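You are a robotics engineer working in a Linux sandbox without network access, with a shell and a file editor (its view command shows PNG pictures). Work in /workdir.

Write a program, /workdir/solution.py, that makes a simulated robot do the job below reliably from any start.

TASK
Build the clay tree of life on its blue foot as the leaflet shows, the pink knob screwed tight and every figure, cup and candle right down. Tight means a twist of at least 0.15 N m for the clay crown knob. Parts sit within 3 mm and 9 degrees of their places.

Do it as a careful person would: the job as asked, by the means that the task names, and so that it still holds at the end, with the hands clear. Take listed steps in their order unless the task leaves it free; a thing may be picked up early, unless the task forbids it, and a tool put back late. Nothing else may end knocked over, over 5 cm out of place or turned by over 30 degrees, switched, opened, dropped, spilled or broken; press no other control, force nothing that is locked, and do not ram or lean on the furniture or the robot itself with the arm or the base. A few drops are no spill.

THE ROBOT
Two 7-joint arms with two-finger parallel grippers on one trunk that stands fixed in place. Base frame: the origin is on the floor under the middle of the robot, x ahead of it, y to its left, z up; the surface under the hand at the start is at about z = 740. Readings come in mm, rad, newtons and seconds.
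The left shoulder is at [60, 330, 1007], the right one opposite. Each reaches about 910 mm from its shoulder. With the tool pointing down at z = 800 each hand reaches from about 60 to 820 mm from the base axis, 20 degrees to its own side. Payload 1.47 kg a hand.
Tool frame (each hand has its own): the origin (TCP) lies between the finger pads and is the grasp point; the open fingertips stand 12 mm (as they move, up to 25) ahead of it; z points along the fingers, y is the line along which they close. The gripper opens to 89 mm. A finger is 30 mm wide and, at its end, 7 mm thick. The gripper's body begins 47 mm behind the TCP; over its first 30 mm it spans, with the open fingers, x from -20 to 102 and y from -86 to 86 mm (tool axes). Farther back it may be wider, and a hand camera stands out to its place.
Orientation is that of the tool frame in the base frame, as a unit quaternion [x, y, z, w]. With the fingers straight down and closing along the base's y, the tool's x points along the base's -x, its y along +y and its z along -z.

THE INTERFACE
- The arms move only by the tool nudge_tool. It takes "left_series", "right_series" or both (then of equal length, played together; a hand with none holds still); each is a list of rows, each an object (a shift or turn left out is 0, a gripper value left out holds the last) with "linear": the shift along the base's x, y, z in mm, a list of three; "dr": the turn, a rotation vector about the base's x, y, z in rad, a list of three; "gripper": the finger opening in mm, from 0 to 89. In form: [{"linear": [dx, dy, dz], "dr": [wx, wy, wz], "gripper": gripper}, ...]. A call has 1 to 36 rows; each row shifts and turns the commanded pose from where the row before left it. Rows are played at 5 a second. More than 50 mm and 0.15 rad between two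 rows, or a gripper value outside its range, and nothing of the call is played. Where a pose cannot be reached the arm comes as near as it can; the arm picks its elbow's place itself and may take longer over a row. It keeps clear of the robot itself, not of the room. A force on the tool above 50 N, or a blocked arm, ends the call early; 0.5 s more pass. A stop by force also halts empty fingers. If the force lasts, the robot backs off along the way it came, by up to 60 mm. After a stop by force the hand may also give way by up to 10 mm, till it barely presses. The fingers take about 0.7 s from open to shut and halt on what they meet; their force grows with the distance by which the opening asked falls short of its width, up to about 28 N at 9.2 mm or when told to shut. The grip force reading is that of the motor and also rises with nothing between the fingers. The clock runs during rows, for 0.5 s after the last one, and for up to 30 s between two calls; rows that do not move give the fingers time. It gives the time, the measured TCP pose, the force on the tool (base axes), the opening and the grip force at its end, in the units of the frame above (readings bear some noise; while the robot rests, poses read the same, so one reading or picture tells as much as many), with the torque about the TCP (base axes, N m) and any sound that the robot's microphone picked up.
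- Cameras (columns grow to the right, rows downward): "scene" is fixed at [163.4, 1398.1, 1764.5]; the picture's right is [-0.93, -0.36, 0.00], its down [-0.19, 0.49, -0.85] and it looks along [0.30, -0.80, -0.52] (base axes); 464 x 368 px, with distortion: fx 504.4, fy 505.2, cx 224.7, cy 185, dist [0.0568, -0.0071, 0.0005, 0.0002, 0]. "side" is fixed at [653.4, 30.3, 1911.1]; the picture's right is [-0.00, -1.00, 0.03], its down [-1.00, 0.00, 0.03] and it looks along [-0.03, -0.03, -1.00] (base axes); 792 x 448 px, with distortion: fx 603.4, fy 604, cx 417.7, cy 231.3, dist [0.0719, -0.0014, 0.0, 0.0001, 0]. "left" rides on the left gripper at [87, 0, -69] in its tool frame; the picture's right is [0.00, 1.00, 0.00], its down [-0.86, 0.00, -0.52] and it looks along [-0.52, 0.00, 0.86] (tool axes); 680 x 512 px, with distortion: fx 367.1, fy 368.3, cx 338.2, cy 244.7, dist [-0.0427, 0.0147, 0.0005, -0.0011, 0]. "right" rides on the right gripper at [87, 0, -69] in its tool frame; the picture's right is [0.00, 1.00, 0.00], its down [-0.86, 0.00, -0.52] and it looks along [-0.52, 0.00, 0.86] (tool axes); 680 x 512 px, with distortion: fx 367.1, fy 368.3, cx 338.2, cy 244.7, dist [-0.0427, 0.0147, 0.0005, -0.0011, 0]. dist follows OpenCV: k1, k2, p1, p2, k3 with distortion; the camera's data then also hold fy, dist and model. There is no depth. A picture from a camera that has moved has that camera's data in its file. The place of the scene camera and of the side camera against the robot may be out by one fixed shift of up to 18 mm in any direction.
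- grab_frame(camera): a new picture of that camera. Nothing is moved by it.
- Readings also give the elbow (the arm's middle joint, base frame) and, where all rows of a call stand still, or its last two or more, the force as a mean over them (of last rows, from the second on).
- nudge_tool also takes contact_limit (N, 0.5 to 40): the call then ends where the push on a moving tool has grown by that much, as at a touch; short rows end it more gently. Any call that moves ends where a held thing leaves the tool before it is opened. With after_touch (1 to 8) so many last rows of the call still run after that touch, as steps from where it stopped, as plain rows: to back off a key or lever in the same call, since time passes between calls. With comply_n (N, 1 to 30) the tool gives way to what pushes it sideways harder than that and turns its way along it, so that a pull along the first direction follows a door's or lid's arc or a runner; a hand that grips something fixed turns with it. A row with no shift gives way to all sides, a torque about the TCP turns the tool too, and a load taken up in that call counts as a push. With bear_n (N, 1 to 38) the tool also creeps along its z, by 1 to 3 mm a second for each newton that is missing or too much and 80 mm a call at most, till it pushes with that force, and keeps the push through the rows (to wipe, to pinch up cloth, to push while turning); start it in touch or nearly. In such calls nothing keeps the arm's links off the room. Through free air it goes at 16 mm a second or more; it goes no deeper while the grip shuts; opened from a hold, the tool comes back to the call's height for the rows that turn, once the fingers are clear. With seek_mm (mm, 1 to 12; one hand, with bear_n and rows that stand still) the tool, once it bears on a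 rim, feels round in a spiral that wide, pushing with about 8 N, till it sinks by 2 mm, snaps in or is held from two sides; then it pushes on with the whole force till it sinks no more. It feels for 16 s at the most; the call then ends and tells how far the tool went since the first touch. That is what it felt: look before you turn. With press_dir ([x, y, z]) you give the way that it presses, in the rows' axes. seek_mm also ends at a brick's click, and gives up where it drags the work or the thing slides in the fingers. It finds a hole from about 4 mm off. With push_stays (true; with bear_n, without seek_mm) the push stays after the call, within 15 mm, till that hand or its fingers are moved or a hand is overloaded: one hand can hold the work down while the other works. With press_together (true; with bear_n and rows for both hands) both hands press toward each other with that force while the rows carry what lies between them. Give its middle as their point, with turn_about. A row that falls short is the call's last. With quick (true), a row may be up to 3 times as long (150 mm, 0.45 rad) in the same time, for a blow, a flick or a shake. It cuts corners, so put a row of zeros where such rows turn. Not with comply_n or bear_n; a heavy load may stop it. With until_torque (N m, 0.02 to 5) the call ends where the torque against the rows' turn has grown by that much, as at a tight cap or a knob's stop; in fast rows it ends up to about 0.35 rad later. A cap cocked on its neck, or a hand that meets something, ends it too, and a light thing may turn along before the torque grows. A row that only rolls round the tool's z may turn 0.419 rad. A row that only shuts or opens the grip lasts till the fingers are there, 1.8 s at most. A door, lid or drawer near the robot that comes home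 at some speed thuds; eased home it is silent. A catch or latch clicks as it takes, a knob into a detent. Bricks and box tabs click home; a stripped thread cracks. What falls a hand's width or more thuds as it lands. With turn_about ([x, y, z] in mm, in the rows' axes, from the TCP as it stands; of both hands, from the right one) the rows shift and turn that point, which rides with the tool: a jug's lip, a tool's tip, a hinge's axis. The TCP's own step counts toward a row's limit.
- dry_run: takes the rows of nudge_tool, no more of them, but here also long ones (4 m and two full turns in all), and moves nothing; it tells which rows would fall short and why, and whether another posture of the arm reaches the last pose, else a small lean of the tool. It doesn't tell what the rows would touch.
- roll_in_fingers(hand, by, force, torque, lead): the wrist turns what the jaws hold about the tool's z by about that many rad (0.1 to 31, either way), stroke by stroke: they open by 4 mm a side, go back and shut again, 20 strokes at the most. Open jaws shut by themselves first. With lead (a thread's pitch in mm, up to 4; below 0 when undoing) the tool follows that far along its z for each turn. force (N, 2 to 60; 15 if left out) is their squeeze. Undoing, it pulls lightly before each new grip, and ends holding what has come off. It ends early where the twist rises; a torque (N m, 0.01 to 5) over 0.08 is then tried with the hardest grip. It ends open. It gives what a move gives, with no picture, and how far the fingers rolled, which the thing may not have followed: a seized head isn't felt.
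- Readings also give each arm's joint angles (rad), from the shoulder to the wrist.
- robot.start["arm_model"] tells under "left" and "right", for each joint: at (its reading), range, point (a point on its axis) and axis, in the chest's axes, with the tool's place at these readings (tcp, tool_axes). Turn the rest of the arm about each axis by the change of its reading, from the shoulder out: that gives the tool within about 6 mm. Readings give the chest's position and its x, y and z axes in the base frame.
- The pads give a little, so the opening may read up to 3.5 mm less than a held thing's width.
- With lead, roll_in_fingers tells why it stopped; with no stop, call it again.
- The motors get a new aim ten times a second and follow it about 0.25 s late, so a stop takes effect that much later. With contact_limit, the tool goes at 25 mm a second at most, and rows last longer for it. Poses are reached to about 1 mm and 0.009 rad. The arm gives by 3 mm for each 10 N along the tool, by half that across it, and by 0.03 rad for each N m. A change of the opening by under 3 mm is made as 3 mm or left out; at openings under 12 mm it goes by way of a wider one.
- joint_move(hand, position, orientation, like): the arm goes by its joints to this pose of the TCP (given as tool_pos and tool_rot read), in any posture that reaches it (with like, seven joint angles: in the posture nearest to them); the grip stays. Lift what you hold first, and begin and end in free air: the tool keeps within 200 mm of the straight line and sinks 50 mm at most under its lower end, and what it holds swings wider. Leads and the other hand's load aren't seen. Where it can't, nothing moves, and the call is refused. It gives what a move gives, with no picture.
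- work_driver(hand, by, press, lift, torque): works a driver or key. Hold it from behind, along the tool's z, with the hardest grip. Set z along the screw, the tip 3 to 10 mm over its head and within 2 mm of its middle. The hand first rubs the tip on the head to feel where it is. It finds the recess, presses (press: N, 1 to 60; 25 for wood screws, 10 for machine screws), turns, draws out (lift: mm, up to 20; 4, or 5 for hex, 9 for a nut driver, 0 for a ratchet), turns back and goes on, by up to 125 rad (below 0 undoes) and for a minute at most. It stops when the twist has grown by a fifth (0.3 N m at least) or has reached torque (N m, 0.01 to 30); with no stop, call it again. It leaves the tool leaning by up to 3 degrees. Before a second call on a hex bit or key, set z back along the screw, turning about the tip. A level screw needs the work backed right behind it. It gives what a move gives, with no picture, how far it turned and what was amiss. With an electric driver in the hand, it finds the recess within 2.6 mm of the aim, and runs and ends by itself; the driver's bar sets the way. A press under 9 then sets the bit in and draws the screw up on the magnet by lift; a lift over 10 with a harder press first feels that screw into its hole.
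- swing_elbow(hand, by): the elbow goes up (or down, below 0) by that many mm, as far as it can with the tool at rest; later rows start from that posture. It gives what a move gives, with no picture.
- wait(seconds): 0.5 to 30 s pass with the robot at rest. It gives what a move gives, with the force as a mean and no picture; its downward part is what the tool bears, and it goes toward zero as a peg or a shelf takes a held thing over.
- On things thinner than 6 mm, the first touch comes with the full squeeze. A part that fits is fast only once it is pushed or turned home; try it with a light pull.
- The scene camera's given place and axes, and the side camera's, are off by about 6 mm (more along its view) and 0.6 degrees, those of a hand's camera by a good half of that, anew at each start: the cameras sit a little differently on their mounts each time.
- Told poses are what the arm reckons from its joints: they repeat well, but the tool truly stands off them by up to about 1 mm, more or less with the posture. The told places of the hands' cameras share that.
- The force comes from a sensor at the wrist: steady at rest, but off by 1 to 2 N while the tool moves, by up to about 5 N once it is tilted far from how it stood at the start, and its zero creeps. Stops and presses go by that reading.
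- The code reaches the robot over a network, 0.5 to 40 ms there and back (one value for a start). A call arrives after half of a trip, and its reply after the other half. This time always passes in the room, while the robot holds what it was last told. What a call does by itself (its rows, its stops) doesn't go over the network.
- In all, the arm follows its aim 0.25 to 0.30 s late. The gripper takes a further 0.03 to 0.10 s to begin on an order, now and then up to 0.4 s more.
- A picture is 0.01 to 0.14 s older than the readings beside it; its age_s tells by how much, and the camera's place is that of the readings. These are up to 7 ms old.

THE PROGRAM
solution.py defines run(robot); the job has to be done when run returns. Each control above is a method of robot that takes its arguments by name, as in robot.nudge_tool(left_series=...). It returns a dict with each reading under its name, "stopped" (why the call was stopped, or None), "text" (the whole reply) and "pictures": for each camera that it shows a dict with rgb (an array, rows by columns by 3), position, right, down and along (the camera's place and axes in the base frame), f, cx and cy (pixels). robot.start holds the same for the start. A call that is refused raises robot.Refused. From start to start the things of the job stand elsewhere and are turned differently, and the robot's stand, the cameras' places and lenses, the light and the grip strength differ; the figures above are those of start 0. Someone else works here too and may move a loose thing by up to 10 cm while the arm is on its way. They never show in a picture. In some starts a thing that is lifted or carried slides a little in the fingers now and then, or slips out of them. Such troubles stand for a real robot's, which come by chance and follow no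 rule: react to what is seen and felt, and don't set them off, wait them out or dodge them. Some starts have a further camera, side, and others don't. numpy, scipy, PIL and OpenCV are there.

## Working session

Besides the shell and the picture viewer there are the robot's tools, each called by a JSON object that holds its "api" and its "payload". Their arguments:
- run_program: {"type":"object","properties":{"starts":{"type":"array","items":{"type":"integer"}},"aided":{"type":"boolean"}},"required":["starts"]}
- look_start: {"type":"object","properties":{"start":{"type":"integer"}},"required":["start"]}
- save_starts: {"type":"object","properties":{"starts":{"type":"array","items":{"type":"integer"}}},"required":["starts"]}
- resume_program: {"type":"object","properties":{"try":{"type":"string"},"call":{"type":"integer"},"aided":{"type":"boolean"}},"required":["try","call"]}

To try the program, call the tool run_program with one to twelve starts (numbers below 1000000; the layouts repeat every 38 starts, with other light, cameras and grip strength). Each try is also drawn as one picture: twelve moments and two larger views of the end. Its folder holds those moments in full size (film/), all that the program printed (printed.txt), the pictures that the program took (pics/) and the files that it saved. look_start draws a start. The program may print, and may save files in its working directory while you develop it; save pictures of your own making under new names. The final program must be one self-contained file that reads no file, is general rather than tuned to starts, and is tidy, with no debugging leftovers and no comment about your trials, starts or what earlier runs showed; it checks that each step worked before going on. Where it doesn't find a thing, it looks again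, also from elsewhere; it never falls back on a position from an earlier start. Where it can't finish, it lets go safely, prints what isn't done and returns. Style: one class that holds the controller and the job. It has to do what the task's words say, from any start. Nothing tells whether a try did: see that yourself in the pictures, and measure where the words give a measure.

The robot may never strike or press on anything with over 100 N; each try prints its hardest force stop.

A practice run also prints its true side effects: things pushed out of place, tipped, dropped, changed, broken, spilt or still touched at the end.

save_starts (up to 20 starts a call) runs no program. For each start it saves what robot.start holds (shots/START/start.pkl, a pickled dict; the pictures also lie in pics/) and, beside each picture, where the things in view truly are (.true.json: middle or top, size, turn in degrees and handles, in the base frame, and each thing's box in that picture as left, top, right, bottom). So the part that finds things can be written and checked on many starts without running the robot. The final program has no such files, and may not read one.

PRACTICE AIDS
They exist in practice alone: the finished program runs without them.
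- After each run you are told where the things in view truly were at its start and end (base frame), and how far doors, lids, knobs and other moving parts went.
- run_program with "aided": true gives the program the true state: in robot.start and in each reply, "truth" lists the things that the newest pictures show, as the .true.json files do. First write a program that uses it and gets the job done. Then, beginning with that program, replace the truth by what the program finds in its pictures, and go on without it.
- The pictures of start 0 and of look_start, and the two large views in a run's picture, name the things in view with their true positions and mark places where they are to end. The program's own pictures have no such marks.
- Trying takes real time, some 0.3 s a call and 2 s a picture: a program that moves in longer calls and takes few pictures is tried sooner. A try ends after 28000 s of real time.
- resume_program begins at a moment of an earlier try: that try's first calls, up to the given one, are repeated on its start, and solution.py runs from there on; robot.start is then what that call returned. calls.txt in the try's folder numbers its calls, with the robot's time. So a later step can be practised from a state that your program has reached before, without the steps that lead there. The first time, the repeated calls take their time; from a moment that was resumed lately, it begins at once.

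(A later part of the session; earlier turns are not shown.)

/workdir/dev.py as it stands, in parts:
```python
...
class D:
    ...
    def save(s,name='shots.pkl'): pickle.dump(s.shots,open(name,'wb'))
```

{"api": "run_program", "payload": {"starts": [94,95,96,97,98,99,100,101,102,103,104,105]}}

```text
start 94: the program ran to its end; ended at 1671 s after 1150 calls; force stops 0; side effects: none; picture: runs/032_start94/film.png
truly, at the start (base frame, mm): short trunk bead middle [400.0, -338.0, 751.0], turned -5.0 degrees; wide clay bough middle [378.0, 112.0, 765.0], turned 74.0 degrees; tall trunk bead middle [361.0, -106.0, 762.0], turned 41.0 degrees; narrow clay bough middle [388.0, 399.0, 764.0], turned -93.0 degrees; clay marigold middle [448.0, 419.0, 759.0], turned -174.0 degrees; clay candle cup middle [580.0, -61.0, 767.0], turned -67.0 degrees; long candle middle [646.0, -33.0, 783.0], turned -67.0 degrees; clay marigold middle [525.0, 615.0, 759.0], turned -94.0 degrees; clay candle cup middle [602.0, -113.0, 767.0], turned -67.0 degrees; long candle middle [668.0, -85.0, 783.0], turned -67.0 degrees; clay marigold middle [680.0, 436.0, 759.0], turned -2.0 degrees; clay candle cup middle [623.0, -164.0, 767.0], turned -67.0 degrees; short candle middle [690.0, -137.0, 773.0], turned -67.0 degrees; clay marigold middle [664.0, 92.0, 759.0], turned 70.0 degrees; clay candle cup middle [645.0, -216.0, 767.0], turned -67.0 degrees; short candle middle [711.0, -188.0, 773.0], turned -67.0 degrees
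truly, at the end (base frame, mm): short trunk bead middle [550.0, 151.0, 787.0], turned 36.0 degrees; wide clay bough middle [550.0, 150.0, 823.0], turned -90.0 degrees; tall trunk bead middle [551.0, 150.0, 844.0], turned -167.0 degrees; narrow clay bough middle [550.0, 150.0, 890.0], turned -90.0 degrees; clay marigold middle [512.0, 189.0, 782.0], turned 180.0 degrees; clay candle cup middle [550.0, 93.0, 919.0], turned -97.0 degrees; long candle middle [552.0, 296.0, 895.0], turned 38.0 degrees; clay marigold middle [589.0, 111.0, 782.0], turned -1.0 degrees; clay candle cup middle [550.0, 207.0, 919.0], turned 25.0 degrees; long candle middle [551.0, 5.0, 895.0], turned 91.0 degrees; clay marigold middle [589.0, 189.0, 782.0], turned -120.0 degrees; clay candle cup middle [551.0, 295.0, 853.0], turned 43.0 degrees; short candle middle [550.0, 94.0, 951.0], turned -66.0 degrees; clay marigold middle [512.0, 111.0, 782.0], turned 90.0 degrees; clay candle cup middle [550.0, 5.0, 853.0], turned -74.0 degrees; short candle middle [550.0, 206.0, 951.0], turned -67.0 degrees
tall bead: the tall bead is no longer where it was
The tree is built.

start 95: the program ran to its end; ended at 1743 s after 1185 calls; force stops 0; side effects: none; picture: runs/032_start95/film.png
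truly, at the start (base frame, mm): short trunk bead middle [603.0, -391.0, 751.0], turned -180.0 degrees; wide clay bough middle [362.0, -6.0, 765.0], turned -94.0 degrees; tall trunk bead middle [331.0, -250.0, 762.0], turned 63.0 degrees; narrow clay bough middle [363.0, 309.0, 764.0], turned -104.0 degrees; clay marigold middle [394.0, 195.0, 759.0], turned 40.0 degrees; clay candle cup middle [414.0, -276.0, 767.0], turned -82.0 degrees; long candle middle [485.0, -266.0, 783.0], turned -82.0 degrees; clay marigold middle [432.0, 31.0, 759.0], turned -86.0 degrees; clay candle cup middle [422.0, -332.0, 767.0], turned -82.0 degrees; long candle middle [493.0, -322.0, 783.0], turned -82.0 degrees; clay marigold middle [565.0, 430.0, 759.0], turned 171.0 degrees; clay candle cup middle [430.0, -387.0, 767.0], turned -82.0 degrees; short candle middle [501.0, -377.0, 773.0], turned -82.0 degrees; clay marigold middle [687.0, -2.0, 759.0], turned -107.0 degrees; clay candle cup middle [438.0, -443.0, 767.0], turned -82.0 degrees; short candle middle [509.0, -433.0, 773.0], turned -82.0 degrees
truly, at the end (base frame, mm): short trunk bead middle [551.0, -50.0, 787.0], turned -131.0 degrees; wide clay bough middle [551.0, -50.0, 823.0], turned 90.0 degrees; tall trunk bead middle [551.0, -50.0, 844.0], turned -164.0 degrees; narrow clay bough middle [550.0, -50.0, 890.0], turned 89.0 degrees; clay marigold middle [511.0, -89.0, 782.0], turned 30.0 degrees; clay candle cup middle [551.0, 94.0, 853.0], turned -60.0 degrees; long candle middle [550.0, -194.0, 895.0], turned 0.0 degrees; clay marigold middle [512.0, -11.0, 782.0], turned -121.0 degrees; clay candle cup middle [550.0, -195.0, 853.0], turned -129.0 degrees; long candle middle [551.0, 95.0, 895.0], turned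 -81.0 degrees; clay marigold middle [589.0, -11.0, 782.0], turned 29.0 degrees; clay candle cup middle [549.0, -107.0, 919.0], turned -155.0 degrees; short candle middle [551.0, 8.0, 951.0], turned 16.0 degrees; clay marigold middle [589.0, -89.0, 782.0], turned -30.0 degrees; clay candle cup middle [551.0, 7.0, 919.0], turned 18.0 degrees; short candle middle [549.0, -106.0, 951.0], turned 23.0 degrees
tall bead: something near the tall bead has been moved
The tree is built.

start 96: the program ran to its end; ended at 1675 s after 1118 calls; force stops 0; side effects: none; picture: runs/032_start96/film.png
truly, at the start (base frame, mm): short trunk bead middle [438.0, -356.0, 751.0], turned 91.0 degrees; wide clay bough middle [352.0, -12.0, 765.0], turned -80.0 degrees; tall trunk bead middle [543.0, -441.0, 762.0], turned -10.0 degrees; narrow clay bough middle [379.0, 469.0, 764.0], turned 178.0 degrees; clay marigold middle [609.0, 336.0, 759.0], turned -72.0 degrees; clay candle cup middle [535.0, -158.0, 767.0], turned -74.0 degrees; long candle middle [604.0, -138.0, 783.0], turned -74.0 degrees; clay marigold middle [592.0, 144.0, 759.0], turned -69.0 degrees; clay candle cup middle [550.0, -211.0, 767.0], turned -74.0 degrees; long candle middle [620.0, -192.0, 783.0], turned -74.0 degrees; clay marigold middle [329.0, 288.0, 759.0], turned -150.0 degrees; clay candle cup middle [566.0, -265.0, 767.0], turned -74.0 degrees; short candle middle [635.0, -246.0, 773.0], turned -74.0 degrees; clay marigold middle [387.0, 342.0, 759.0], turned 95.0 degrees; clay candle cup middle [581.0, -319.0, 767.0], turned -74.0 degrees; short candle middle [650.0, -300.0, 773.0], turned -74.0 degrees
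truly, at the end (base frame, mm): short trunk bead middle [500.0, 0.0, 787.0], turned 143.0 degrees; wide clay bough middle [500.0, 0.0, 823.0], turned 90.0 degrees; tall trunk bead middle [500.0, 0.0, 844.0], turned 77.0 degrees; narrow clay bough middle [500.0, 0.0, 890.0], turned 90.0 degrees; clay marigold middle [461.0, -39.0, 782.0], turned -60.0 degrees; clay candle cup middle [501.0, 145.0, 853.0], turned 83.0 degrees; long candle middle [501.0, 146.0, 895.0], turned -80.0 degrees; clay marigold middle [539.0, -39.0, 782.0], turned -59.0 degrees; clay candle cup middle [500.0, -145.0, 853.0], turned 46.0 degrees; long candle middle [500.0, -144.0, 895.0], turned -34.0 degrees; clay marigold middle [539.0, 39.0, 782.0], turned 90.0 degrees; clay candle cup middle [501.0, 57.0, 919.0], turned 131.0 degrees; short candle middle [501.0, 58.0, 951.0], turned -17.0 degrees; clay marigold middle [461.0, 39.0, 782.0], turned 59.0 degrees; clay candle cup middle [500.0, -57.0, 919.0], turned 29.0 degrees; short candle middle [500.0, -56.0, 951.0], turned 11.0 degrees
The tree is built.

start 97: the program ran to its end; ended at 1656 s after 1138 calls; force stops 0; side effects: none; picture: runs/032_start97/film.png
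truly, at the start (base frame, mm): short trunk bead middle [659.0, -516.0, 751.0], turned -24.0 degrees; wide clay bough middle [471.0, -210.0, 765.0], turned 88.0 degrees; tall trunk bead middle [897.0, -413.0, 762.0], turned -63.0 degrees; narrow clay bough middle [482.0, 220.0, 764.0], turned 119.0 degrees; clay marigold middle [577.0, 439.0, 759.0], turned 40.0 degrees; clay candle cup middle [587.0, -228.0, 767.0], turned -102.0 degrees; long candle middle [657.0, -243.0, 783.0], turned -102.0 degrees; clay marigold middle [770.0, -17.0, 759.0], turned -177.0 degrees; clay candle cup middle [575.0, -283.0, 767.0], turned -102.0 degrees; long candle middle [646.0, -298.0, 783.0], turned -102.0 degrees; clay marigold middle [667.0, 80.0, 759.0], turned 42.0 degrees; clay candle cup middle [564.0, -338.0, 767.0], turned -102.0 degrees; short candle middle [634.0, -353.0, 773.0], turned -102.0 degrees; clay marigold middle [483.0, 8.0, 759.0], turned 105.0 degrees; clay candle cup middle [552.0, -392.0, 767.0], turned -102.0 degrees; short candle middle [623.0, -407.0, 773.0], turned -102.0 degrees
truly, at the end (base frame, mm): short trunk bead middle [651.0, -51.0, 787.0], turned 40.0 degrees; wide clay bough middle [650.0, -50.0, 823.0], turned 90.0 degrees; tall trunk bead middle [651.0, -50.0, 844.0], turned 36.0 degrees; narrow clay bough middle [650.0, -50.0, 890.0], turned 89.0 degrees; clay marigold middle [612.0, -89.0, 782.0], turned -120.0 degrees; clay candle cup middle [651.0, 95.0, 853.0], turned -135.0 degrees; long candle middle [651.0, -195.0, 895.0], turned -42.0 degrees; clay marigold middle [611.0, -11.0, 782.0], turned 120.0 degrees; clay candle cup middle [649.0, -107.0, 919.0], turned -178.0 degrees; long candle middle [651.0, 96.0, 895.0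], turned -151.0 degrees; clay marigold middle [689.0, -89.0, 782.0], turned 89.0 degrees; clay candle cup middle [652.0, 7.0, 919.0], turned -122.0 degrees; short candle middle [650.0, -106.0, 951.0], turned 55.0 degrees; clay marigold middle [689.0, -11.0, 782.0], turned 28.0 degrees; clay candle cup middle [650.0, -195.0, 853.0], turned -159.0 degrees; short candle middle [652.0, 7.0, 951.0], turned -84.0 degrees
The tree is built.

start 98: the program ran to its end; ended at 1594 s after 1073 calls; force stops 0; side effects: none; picture: runs/032_start98/film.png
truly, at the start (base frame, mm): short trunk bead middle [419.0, 95.0, 751.0], turned -96.0 degrees; wide clay bough middle [451.0, -132.0, 765.0], turned -80.0 degrees; tall trunk bead middle [570.0, -105.0, 762.0], turned -39.0 degrees; narrow clay bough middle [558.0, 552.0, 764.0], turned 9.0 degrees; clay marigold middle [510.0, 378.0, 759.0], turned 46.0 degrees; clay candle cup middle [653.0, -107.0, 767.0], turned -90.0 degrees; long candle middle [725.0, -108.0, 783.0], turned -90.0 degrees; clay marigold middle [748.0, 155.0, 759.0], turned -71.0 degrees; clay candle cup middle [653.0, -163.0, 767.0], turned -90.0 degrees; long candle middle [725.0, -164.0, 783.0], turned -90.0 degrees; clay marigold middle [621.0, 186.0, 759.0], turned -94.0 degrees; clay candle cup middle [652.0, -219.0, 767.0], turned -90.0 degrees; short candle middle [724.0, -220.0, 773.0], turned -90.0 degrees; clay marigold middle [423.0, 198.0, 759.0], turned -107.0 degrees; clay candle cup middle [652.0, -275.0, 767.0], turned -90.0 degrees; short candle middle [724.0, -276.0, 773.0], turned -90.0 degrees
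truly, at the end (base frame, mm): short trunk bead middle [601.0, 50.0, 787.0], turned 163.0 degrees; wide clay bough middle [600.0, 50.0, 823.0], turned -90.0 degrees; tall trunk bead middle [600.0, 50.0, 844.0], turned -12.0 degrees; narrow clay bough middle [600.0, 50.0, 890.0], turned -89.0 degrees; clay marigold middle [561.0, 89.0, 782.0], turned 29.0 degrees; clay candle cup middle [600.0, 195.0, 853.0], turned -170.0 degrees; long candle middle [600.0, 195.0, 895.0], turned -62.0 degrees; clay marigold middle [561.0, 11.0, 782.0], turned -30.0 degrees; clay candle cup middle [600.0, -95.0, 853.0], turned 81.0 degrees; long candle middle [600.0, -94.0, 895.0], turned 5.0 degrees; clay marigold middle [639.0, 11.0, 782.0], turned -60.0 degrees; clay candle cup middle [601.0, -7.0, 919.0], turned -93.0 degrees; short candle middle [601.0, -6.0, 951.0], turned 6.0 degrees; clay marigold middle [639.0, 89.0, 782.0], turned 150.0 degrees; clay candle cup middle [599.0, 107.0, 919.0], turned -119.0 degrees; short candle middle [599.0, 108.0, 951.0], turned -76.0 degrees
The tree is built.

start 99: the program ran to its end; ended at 1549 s after 1051 calls; force stops 0; side effects: none; picture: runs/032_start99/film.png
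truly, at the start (base frame, mm): short trunk bead middle [771.0, -44.0, 751.0], turned 167.0 degrees; wide clay bough middle [427.0, -117.0, 765.0], turned -91.0 degrees; tall trunk bead middle [673.0, -263.0, 762.0], turned -24.0 degrees; narrow clay bough middle [468.0, 129.0, 764.0], turned 71.0 degrees; clay marigold middle [535.0, 424.0, 759.0], turned 148.0 degrees; clay candle cup middle [519.0, -261.0, 767.0], turned -95.0 degrees; long candle middle [591.0, -267.0, 783.0], turned -95.0 degrees; clay marigold middle [768.0, 302.0, 759.0], turned 52.0 degrees; clay candle cup middle [514.0, -316.0, 767.0], turned -95.0 degrees; long candle middle [586.0, -322.0, 783.0], turned -95.0 degrees; clay marigold middle [584.0, 80.0, 759.0], turned -126.0 degrees; clay candle cup middle [510.0, -372.0, 767.0], turned -95.0 degrees; short candle middle [581.0, -378.0, 773.0], turned -95.0 degrees; clay marigold middle [504.0, -180.0, 759.0], turned -168.0 degrees; clay candle cup middle [505.0, -428.0, 767.0], turned -95.0 degrees; short candle middle [577.0, -434.0, 773.0], turned -95.0 degrees
truly, at the end (base frame, mm): short trunk bead middle [650.0, -50.0, 787.0], turned -170.0 degrees; wide clay bough middle [650.0, -50.0, 823.0], turned 90.0 degrees; tall trunk bead middle [650.0, -50.0, 844.0], turned -17.0 degrees; narrow clay bough middle [650.0, -50.0, 890.0], turned 90.0 degrees; clay marigold middle [689.0, -11.0, 782.0], turned 119.0 degrees; clay candle cup middle [651.0, -107.0, 919.0], turned -58.0 degrees; long candle middle [651.0, 96.0, 895.0], turned -145.0 degrees; clay marigold middle [611.0, -89.0, 782.0], turned 30.0 degrees; clay candle cup middle [649.0, -195.0, 853.0], turned -26.0 degrees; long candle middle [650.0, -194.0, 895.0],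 turned -2.0 degrees; clay marigold middle [689.0, -89.0, 782.0], turned -151.0 degrees; clay candle cup middle [651.0, 95.0, 853.0], turned -80.0 degrees; short candle middle [651.0, 8.0, 951.0], turned -4.0 degrees; clay marigold middle [611.0, -11.0, 782.0], turned 59.0 degrees; clay candle cup middle [651.0, 8.0, 919.0], turned -38.0 degrees; short candle middle [650.0, -108.0, 951.0], turned -77.0 degrees
The tree is built.

start 100: the program ran to its end; ended at 1806 s after 1196 calls; force stops 0; side effects: none; picture: runs/032_start100/film.png
truly, at the start (base frame, mm): short trunk bead middle [426.0, -508.0, 751.0], turned -122.0 degrees; wide clay bough middle [428.0, -104.0, 765.0], turned -95.0 degrees; tall trunk bead middle [457.0, -351.0, 762.0], turned -147.0 degrees; narrow clay bough middle [410.0, 170.0, 764.0], turned -100.0 degrees; clay marigold middle [471.0, 218.0, 759.0], turned 179.0 degrees; clay candle cup middle [652.0, -270.0, 767.0], turned -126.0 degrees; long candle middle [711.0, -312.0, 783.0], turned -126.0 degrees; clay marigold middle [535.0, 62.0, 759.0], turned -86.0 degrees; clay candle cup middle [620.0, -316.0, 767.0], turned -126.0 degrees; long candle middle [678.0, -358.0, 783.0], turned -126.0 degrees; clay marigold middle [690.0, 244.0, 759.0], turned -175.0 degrees; clay candle cup middle [587.0, -361.0, 767.0], turned -126.0 degrees; short candle middle [645.0, -403.0, 773.0], turned -126.0 degrees; clay marigold middle [672.0, 400.0, 759.0], turned -138.0 degrees; clay candle cup middle [554.0, -406.0, 767.0], turned -126.0 degrees; short candle middle [612.0, -448.0, 773.0], turned -126.0 degrees
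truly, at the end (base frame, mm): short trunk bead middle [601.0, -50.0, 787.0], turned -63.0 degrees; wide clay bough middle [600.0, -50.0, 823.0], turned 90.0 degrees; tall trunk bead middle [601.0, -50.0, 844.0], turned -113.0 degrees; narrow clay bough middle [600.0, -50.0, 890.0], turned 90.0 degrees; clay marigold middle [561.0, -89.0, 782.0], turned 150.0 degrees; clay candle cup middle [600.0, -195.0, 853.0], turned 156.0 degrees; long candle middle [600.0, -196.0, 895.0], turned -104.0 degrees; clay marigold middle [639.0, -89.0, 782.0], turned 0.0 degrees; clay candle cup middle [601.0, 7.0, 919.0], turned -117.0 degrees; long candle middle [601.0, 95.0, 895.0], turned -7.0 degrees; clay marigold middle [562.0, -11.0, 782.0], turned 119.0 degrees; clay candle cup middle [600.0, -107.0, 919.0], turned -110.0 degrees; short candle middle [601.0, 7.0, 951.0], turned -39.0 degrees; clay marigold middle [639.0, -12.0, 782.0], turned 29.0 degrees; clay candle cup middle [601.0, 95.0, 853.0], turned -159.0 degrees; short candle middle [600.0, -107.0, 951.0], turned -12.0 degrees
narrow bough: the right hand fell short: stopped in row 5 (right hand): the held thing left the tool; the commanded pose is now the measured one
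The tree is built.

start 101: the program ran to its end; ended at 1640 s after 1093 calls; force stops 0; side effects: none; picture: runs/032_start101/film.png
truly, at the start (base frame, mm): short trunk bead middle [356.0, -507.0, 751.0], turned -150.0 degrees; wide clay bough middle [307.0, 19.0, 765.0], turned -86.0 degrees; tall trunk bead middle [377.0, -85.0, 762.0], turned 177.0 degrees; narrow clay bough middle [304.0, 275.0, 764.0], turned -82.0 degrees; clay marigold middle [369.0, 359.0, 759.0], turned -38.0 degrees; clay candle cup middle [560.0, -237.0, 767.0], turned -75.0 degrees; long candle middle [630.0, -218.0, 783.0], turned -75.0 degrees; clay marigold middle [600.0, 443.0, 759.0], turned -83.0 degrees; clay candle cup middle [575.0, -291.0, 767.0], turned -75.0 degrees; long candle middle [644.0, -272.0, 783.0], turned -75.0 degrees; clay marigold middle [468.0, 148.0, 759.0], turned 30.0 degrees; clay candle cup middle [589.0, -345.0, 767.0], turned -75.0 degrees; short candle middle [659.0, -326.0, 773.0], turned -75.0 degrees; clay marigold middle [521.0, 464.0, 759.0], turned -23.0 degrees; clay candle cup middle [604.0, -399.0, 767.0], turned -75.0 degrees; short candle middle [673.0, -380.0, 773.0], turned -75.0 degrees
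truly, at the end (base frame, mm): short trunk bead middle [501.0, 1.0, 787.0], turned -171.0 degrees; wide clay bough middle [500.0, 0.0, 823.0], turned 90.0 degrees; tall trunk bead middle [500.0, 0.0, 844.0], turned -16.0 degrees; narrow clay bough middle [500.0, 0.0, 890.0], turned 90.0 degrees; clay marigold middle [461.0, -39.0, 782.0], turned -120.0 degrees; clay candle cup middle [501.0, 146.0, 853.0], turned 58.0 degrees; long candle middle [500.0, -144.0, 895.0], turned -37.0 degrees; clay marigold middle [461.0, 39.0, 782.0], turned 179.0 degrees; clay candle cup middle [500.0, 58.0, 919.0], turned 13.0 degrees; long candle middle [501.0, 146.0, 895.0], turned 86.0 degrees; clay marigold middle [539.0, -39.0, 782.0], turned -150.0 degrees; clay candle cup middle [500.0, -57.0, 919.0], turned -117.0 degrees; short candle middle [500.0, 58.0, 951.0], turned 27.0 degrees; clay marigold middle [540.0, 39.0, 782.0], turned 180.0 degrees; clay candle cup middle [500.0, -145.0, 853.0], turned -148.0 degrees; short candle middle [499.0, -56.0, 951.0], turned 50.0 degrees
The tree is built.

start 102: the program ran to its end; ended at 1802 s after 1220 calls; force stops 0; side effects: none; picture: runs/032_start102/film.png
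truly, at the start (base frame, mm): short trunk bead middle [523.0, -84.0, 751.0], turned 29.0 degrees; wide clay bough middle [405.0, 42.0, 765.0], turned -88.0 degrees; tall trunk bead middle [483.0, -406.0, 762.0], turned 32.0 degrees; narrow clay bough middle [422.0, 328.0, 764.0], turned -93.0 degrees; clay marigold middle [616.0, 496.0, 759.0], turned 173.0 degrees; clay candle cup middle [592.0, -163.0, 767.0], turned -90.0 degrees; long candle middle [664.0, -163.0, 783.0], turned -90.0 degrees; clay marigold middle [719.0, 107.0, 759.0], turned -121.0 degrees; clay candle cup middle [592.0, -219.0, 767.0], turned -90.0 degrees; long candle middle [664.0, -219.0, 783.0], turned -90.0 degrees; clay marigold middle [750.0, -29.0, 759.0], turned 157.0 degrees; clay candle cup middle [592.0, -275.0, 767.0], turned -90.0 degrees; short candle middle [664.0, -275.0, 773.0], turned -90.0 degrees; clay marigold middle [740.0, 458.0, 751.0], turned -96.0 degrees; clay candle cup middle [592.0, -331.0, 767.0], turned -90.0 degrees; short candle middle [664.0, -331.0, 773.0], turned -90.0 degrees
truly, at the end (base frame, mm): short trunk bead middle [601.0, 50.0, 787.0], turned -93.0 degrees; wide clay bough middle [600.0, 50.0, 823.0], turned 90.0 degrees; tall trunk bead middle [600.0, 50.0, 844.0], turned 108.0 degrees; narrow clay bough middle [600.0, 50.0, 890.0], turned -90.0 degrees; clay marigold middle [639.0, 88.0, 782.0], turned 30.0 degrees; clay candle cup middle [600.0, 195.0, 853.0], turned 44.0 degrees; long candle middle [599.0, -94.0, 895.0], turned 39.0 degrees; clay marigold middle [562.0, 89.0, 782.0], turned 180.0 degrees; clay candle cup middle [601.0, -7.0, 919.0], turned -157.0 degrees; long candle middle [601.0, 196.0, 895.0], turned -134.0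 degrees; clay marigold middle [639.0, 11.0, 782.0], turned -151.0 degrees; clay candle cup middle [599.0, -95.0, 853.0], turned 6.0 degrees; short candle middle [601.0, -6.0, 951.0], turned -100.0 degrees; clay marigold middle [561.0, 11.0, 782.0], turned 90.0 degrees; clay candle cup middle [600.0, 107.0, 919.0], turned 1.0 degrees; short candle middle [600.0, 108.0, 951.0], turned 22.0 degrees
The tree is built.

start 103: the program ran to its end; ended at 1600 s after 1078 calls; force stops 0; side effects: none; picture: runs/032_start103/film.png
truly, at the start (base frame, mm): short trunk bead middle [545.0, -248.0, 751.0], turned 57.0 degrees; wide clay bough middle [411.0, -88.0, 765.0], turned -86.0 degrees; tall trunk bead middle [377.0, -486.0, 762.0], turned 136.0 degrees; narrow clay bough middle [423.0, 177.0, 764.0], turned -85.0 degrees; clay marigold middle [613.0, 73.0, 751.0], turned -47.0 degrees; clay candle cup middle [578.0, -341.0, 767.0], turned -112.0 degrees; long candle middle [645.0, -369.0, 783.0], turned -112.0 degrees; clay marigold middle [673.0, 156.0, 759.0], turned -31.0 degrees; clay candle cup middle [557.0, -393.0, 767.0], turned -112.0 degrees; long candle middle [624.0, -420.0, 783.0], turned -112.0 degrees; clay marigold middle [671.0, 51.0, 759.0], turned 161.0 degrees; clay candle cup middle [536.0, -445.0, 767.0], turned -112.0 degrees; short candle middle [603.0, -472.0, 773.0], turned -112.0 degrees; clay marigold middle [438.0, 315.0, 759.0], turned 105.0 degrees; clay candle cup middle [515.0, -497.0, 767.0], turned -112.0 degrees; short candle middle [582.0, -524.0, 773.0], turned -112.0 degrees
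truly, at the end (base frame, mm): short trunk bead middle [551.0, -99.0, 787.0], turned 76.0 degrees; wide clay bough middle [550.0, -100.0, 823.0], turned 89.0 degrees; tall trunk bead middle [551.0, -100.0, 844.0], turned -170.0 degrees; narrow clay bough middle [550.0, -100.0, 890.0], turned 90.0 degrees; clay marigold middle [511.0, -139.0, 782.0], turned 119.0 degrees; clay candle cup middle [552.0, 46.0, 853.0], turned -65.0 degrees; long candle middle [550.0, -244.0, 895.0], turned -71.0 degrees; clay marigold middle [511.0, -61.0, 782.0], turned -90.0 degrees; clay candle cup middle [549.0, -244.0, 853.0], turned -48.0 degrees; long candle middle [552.0, 46.0, 895.0], turned -70.0 degrees; clay marigold middle [589.0, -139.0, 782.0], turned 180.0 degrees; clay candle cup middle [550.0, -156.0, 919.0], turned -41.0 degrees; short candle middle [550.0, -156.0, 951.0], turned -28.0 degrees; clay marigold middle [590.0, -61.0, 782.0], turned 59.0 degrees; clay candle cup middle [551.0, -43.0, 919.0], turned -156.0 degrees; short candle middle [552.0, -42.0, 951.0], turned -41.0 degrees
The tree is built.

start 104: the program ran to its end; ended at 1697 s after 1127 calls; force stops 0; side effects: none; picture: runs/032_start104/film.png
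truly, at the start (base frame, mm): short trunk bead middle [775.0, -177.0, 751.0], turned -164.0 degrees; wide clay bough middle [401.0, -153.0, 765.0], turned 84.0 degrees; tall trunk bead middle [815.0, -496.0, 762.0], turned 125.0 degrees; narrow clay bough middle [453.0, 260.0, 764.0], turned 49.0 degrees; clay marigold middle [497.0, 60.0, 759.0], turned 67.0 degrees; clay candle cup middle [529.0, -302.0, 758.0], turned 19.0 degrees; long candle middle [586.0, -355.0, 783.0], turned -83.0 degrees; clay marigold middle [553.0, -12.0, 759.0], turned 40.0 degrees; clay candle cup middle [521.0, -419.0, 767.0], turned -83.0 degrees; long candle middle [593.0, -411.0, 783.0], turned -83.0 degrees; clay marigold middle [482.0, -169.0, 759.0], turned 84.0 degrees; clay candle cup middle [528.0, -475.0, 767.0], turned -83.0 degrees; short candle middle [599.0, -466.0, 773.0], turned -83.0 degrees; clay marigold middle [480.0, -36.0, 759.0], turned -66.0 degrees; clay candle cup middle [534.0, -531.0, 767.0], turned -83.0 degrees; short candle middle [606.0, -522.0, 773.0], turned -83.0 degrees
truly, at the end (base frame, mm): short trunk bead middle [601.0, -151.0, 787.0], turned -32.0 degrees; wide clay bough middle [600.0, -150.0, 823.0], turned 90.0 degrees; tall trunk bead middle [599.0, -150.0, 844.0], turned -139.0 degrees; narrow clay bough middle [600.0, -150.0, 890.0], turned 90.0 degrees; clay marigold middle [640.0, -111.0, 782.0], turned -60.0 degrees; clay candle cup middle [600.0, -295.0, 853.0], turned -78.0 degrees; long candle middle [601.0, -295.0, 895.0], turned -146.0 degrees; clay marigold middle [562.0, -111.0, 782.0], turned -30.0 degrees; clay candle cup middle [601.0, -5.0, 853.0], turned 20.0 degrees; long candle middle [602.0, -5.0, 895.0],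 turned -134.0 degrees; clay marigold middle [639.0, -189.0, 782.0], turned 150.0 degrees; clay candle cup middle [601.0, -208.0, 919.0], turned -159.0 degrees; short candle middle [600.0, -92.0, 951.0], turned -38.0 degrees; clay marigold middle [561.0, -189.0, 782.0], turned -31.0 degrees; clay candle cup middle [600.0, -93.0, 919.0], turned -9.0 degrees; short candle middle [601.0, -208.0, 951.0], turned -169.0 degrees
short bead: the short bead has moved
The tree is built.

start 105: the program ran to its end; ended at 1780 s after 1170 calls; force stops 0; side effects: none; picture: runs/032_start105/film.png
truly, at the start (base frame, mm): short trunk bead middle [452.0, -482.0, 751.0], turned -163.0 degrees; wide clay bough middle [364.0, -40.0, 765.0], turned -93.0 degrees; tall trunk bead middle [462.0, -384.0, 762.0], turned 132.0 degrees; narrow clay bough middle [526.0, 476.0, 764.0], turned -158.0 degrees; clay marigold middle [381.0, 159.0, 759.0], turned -37.0 degrees; clay candle cup middle [642.0, -252.0, 767.0], turned -97.0 degrees; long candle middle [714.0, -261.0, 783.0], turned -97.0 degrees; clay marigold middle [715.0, -43.0, 759.0], turned 144.0 degrees; clay candle cup middle [635.0, -307.0, 767.0], turned -97.0 degrees; long candle middle [707.0, -317.0, 783.0], turned -97.0 degrees; clay marigold middle [365.0, 253.0, 759.0], turned 139.0 degrees; clay candle cup middle [628.0, -363.0, 767.0], turned -97.0 degrees; short candle middle [699.0, -372.0, 773.0], turned -97.0 degrees; clay marigold middle [485.0, 87.0, 759.0], turned 41.0 degrees; clay candle cup middle [621.0, -418.0, 767.0], turned -97.0 degrees; short candle middle [692.0, -428.0, 773.0], turned -97.0 degrees
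truly, at the end (base frame, mm): short trunk bead middle [551.0, -50.0, 787.0], turned -97.0 degrees; wide clay bough middle [550.0, -50.0, 823.0], turned 90.0 degrees; tall trunk bead middle [551.0, -50.0, 844.0], turned 164.0 degrees; narrow clay bough middle [551.0, -50.0, 890.0], turned -90.0 degrees; clay marigold middle [512.0, -11.0, 782.0], turned -151.0 degrees; clay candle cup middle [551.0, 7.0, 919.0], turned -166.0 degrees; long candle middle [552.0, 95.0, 895.0], turned -47.0 degrees; clay marigold middle [589.0, -89.0, 782.0], turned 180.0 degrees; clay candle cup middle [550.0, -107.0, 919.0], turned 142.0 degrees; long candle middle [551.0, -195.0, 895.0], turned -112.0 degrees; clay marigold middle [590.0, -11.0, 782.0], turned 0.0 degrees; clay candle cup middle [551.0, 95.0, 853.0], turned -33.0 degrees; short candle middle [550.0, -108.0, 951.0], turned 154.0 degrees; clay marigold middle [511.0, -89.0, 782.0], turned -31.0 degrees; clay candle cup middle [550.0, -195.0, 853.0], turned -72.0 degrees; short candle middle [551.0, 8.0, 951.0], turned -47.0 degrees
tall bead: the tall bead is no longer where it was
The tree is built.
```

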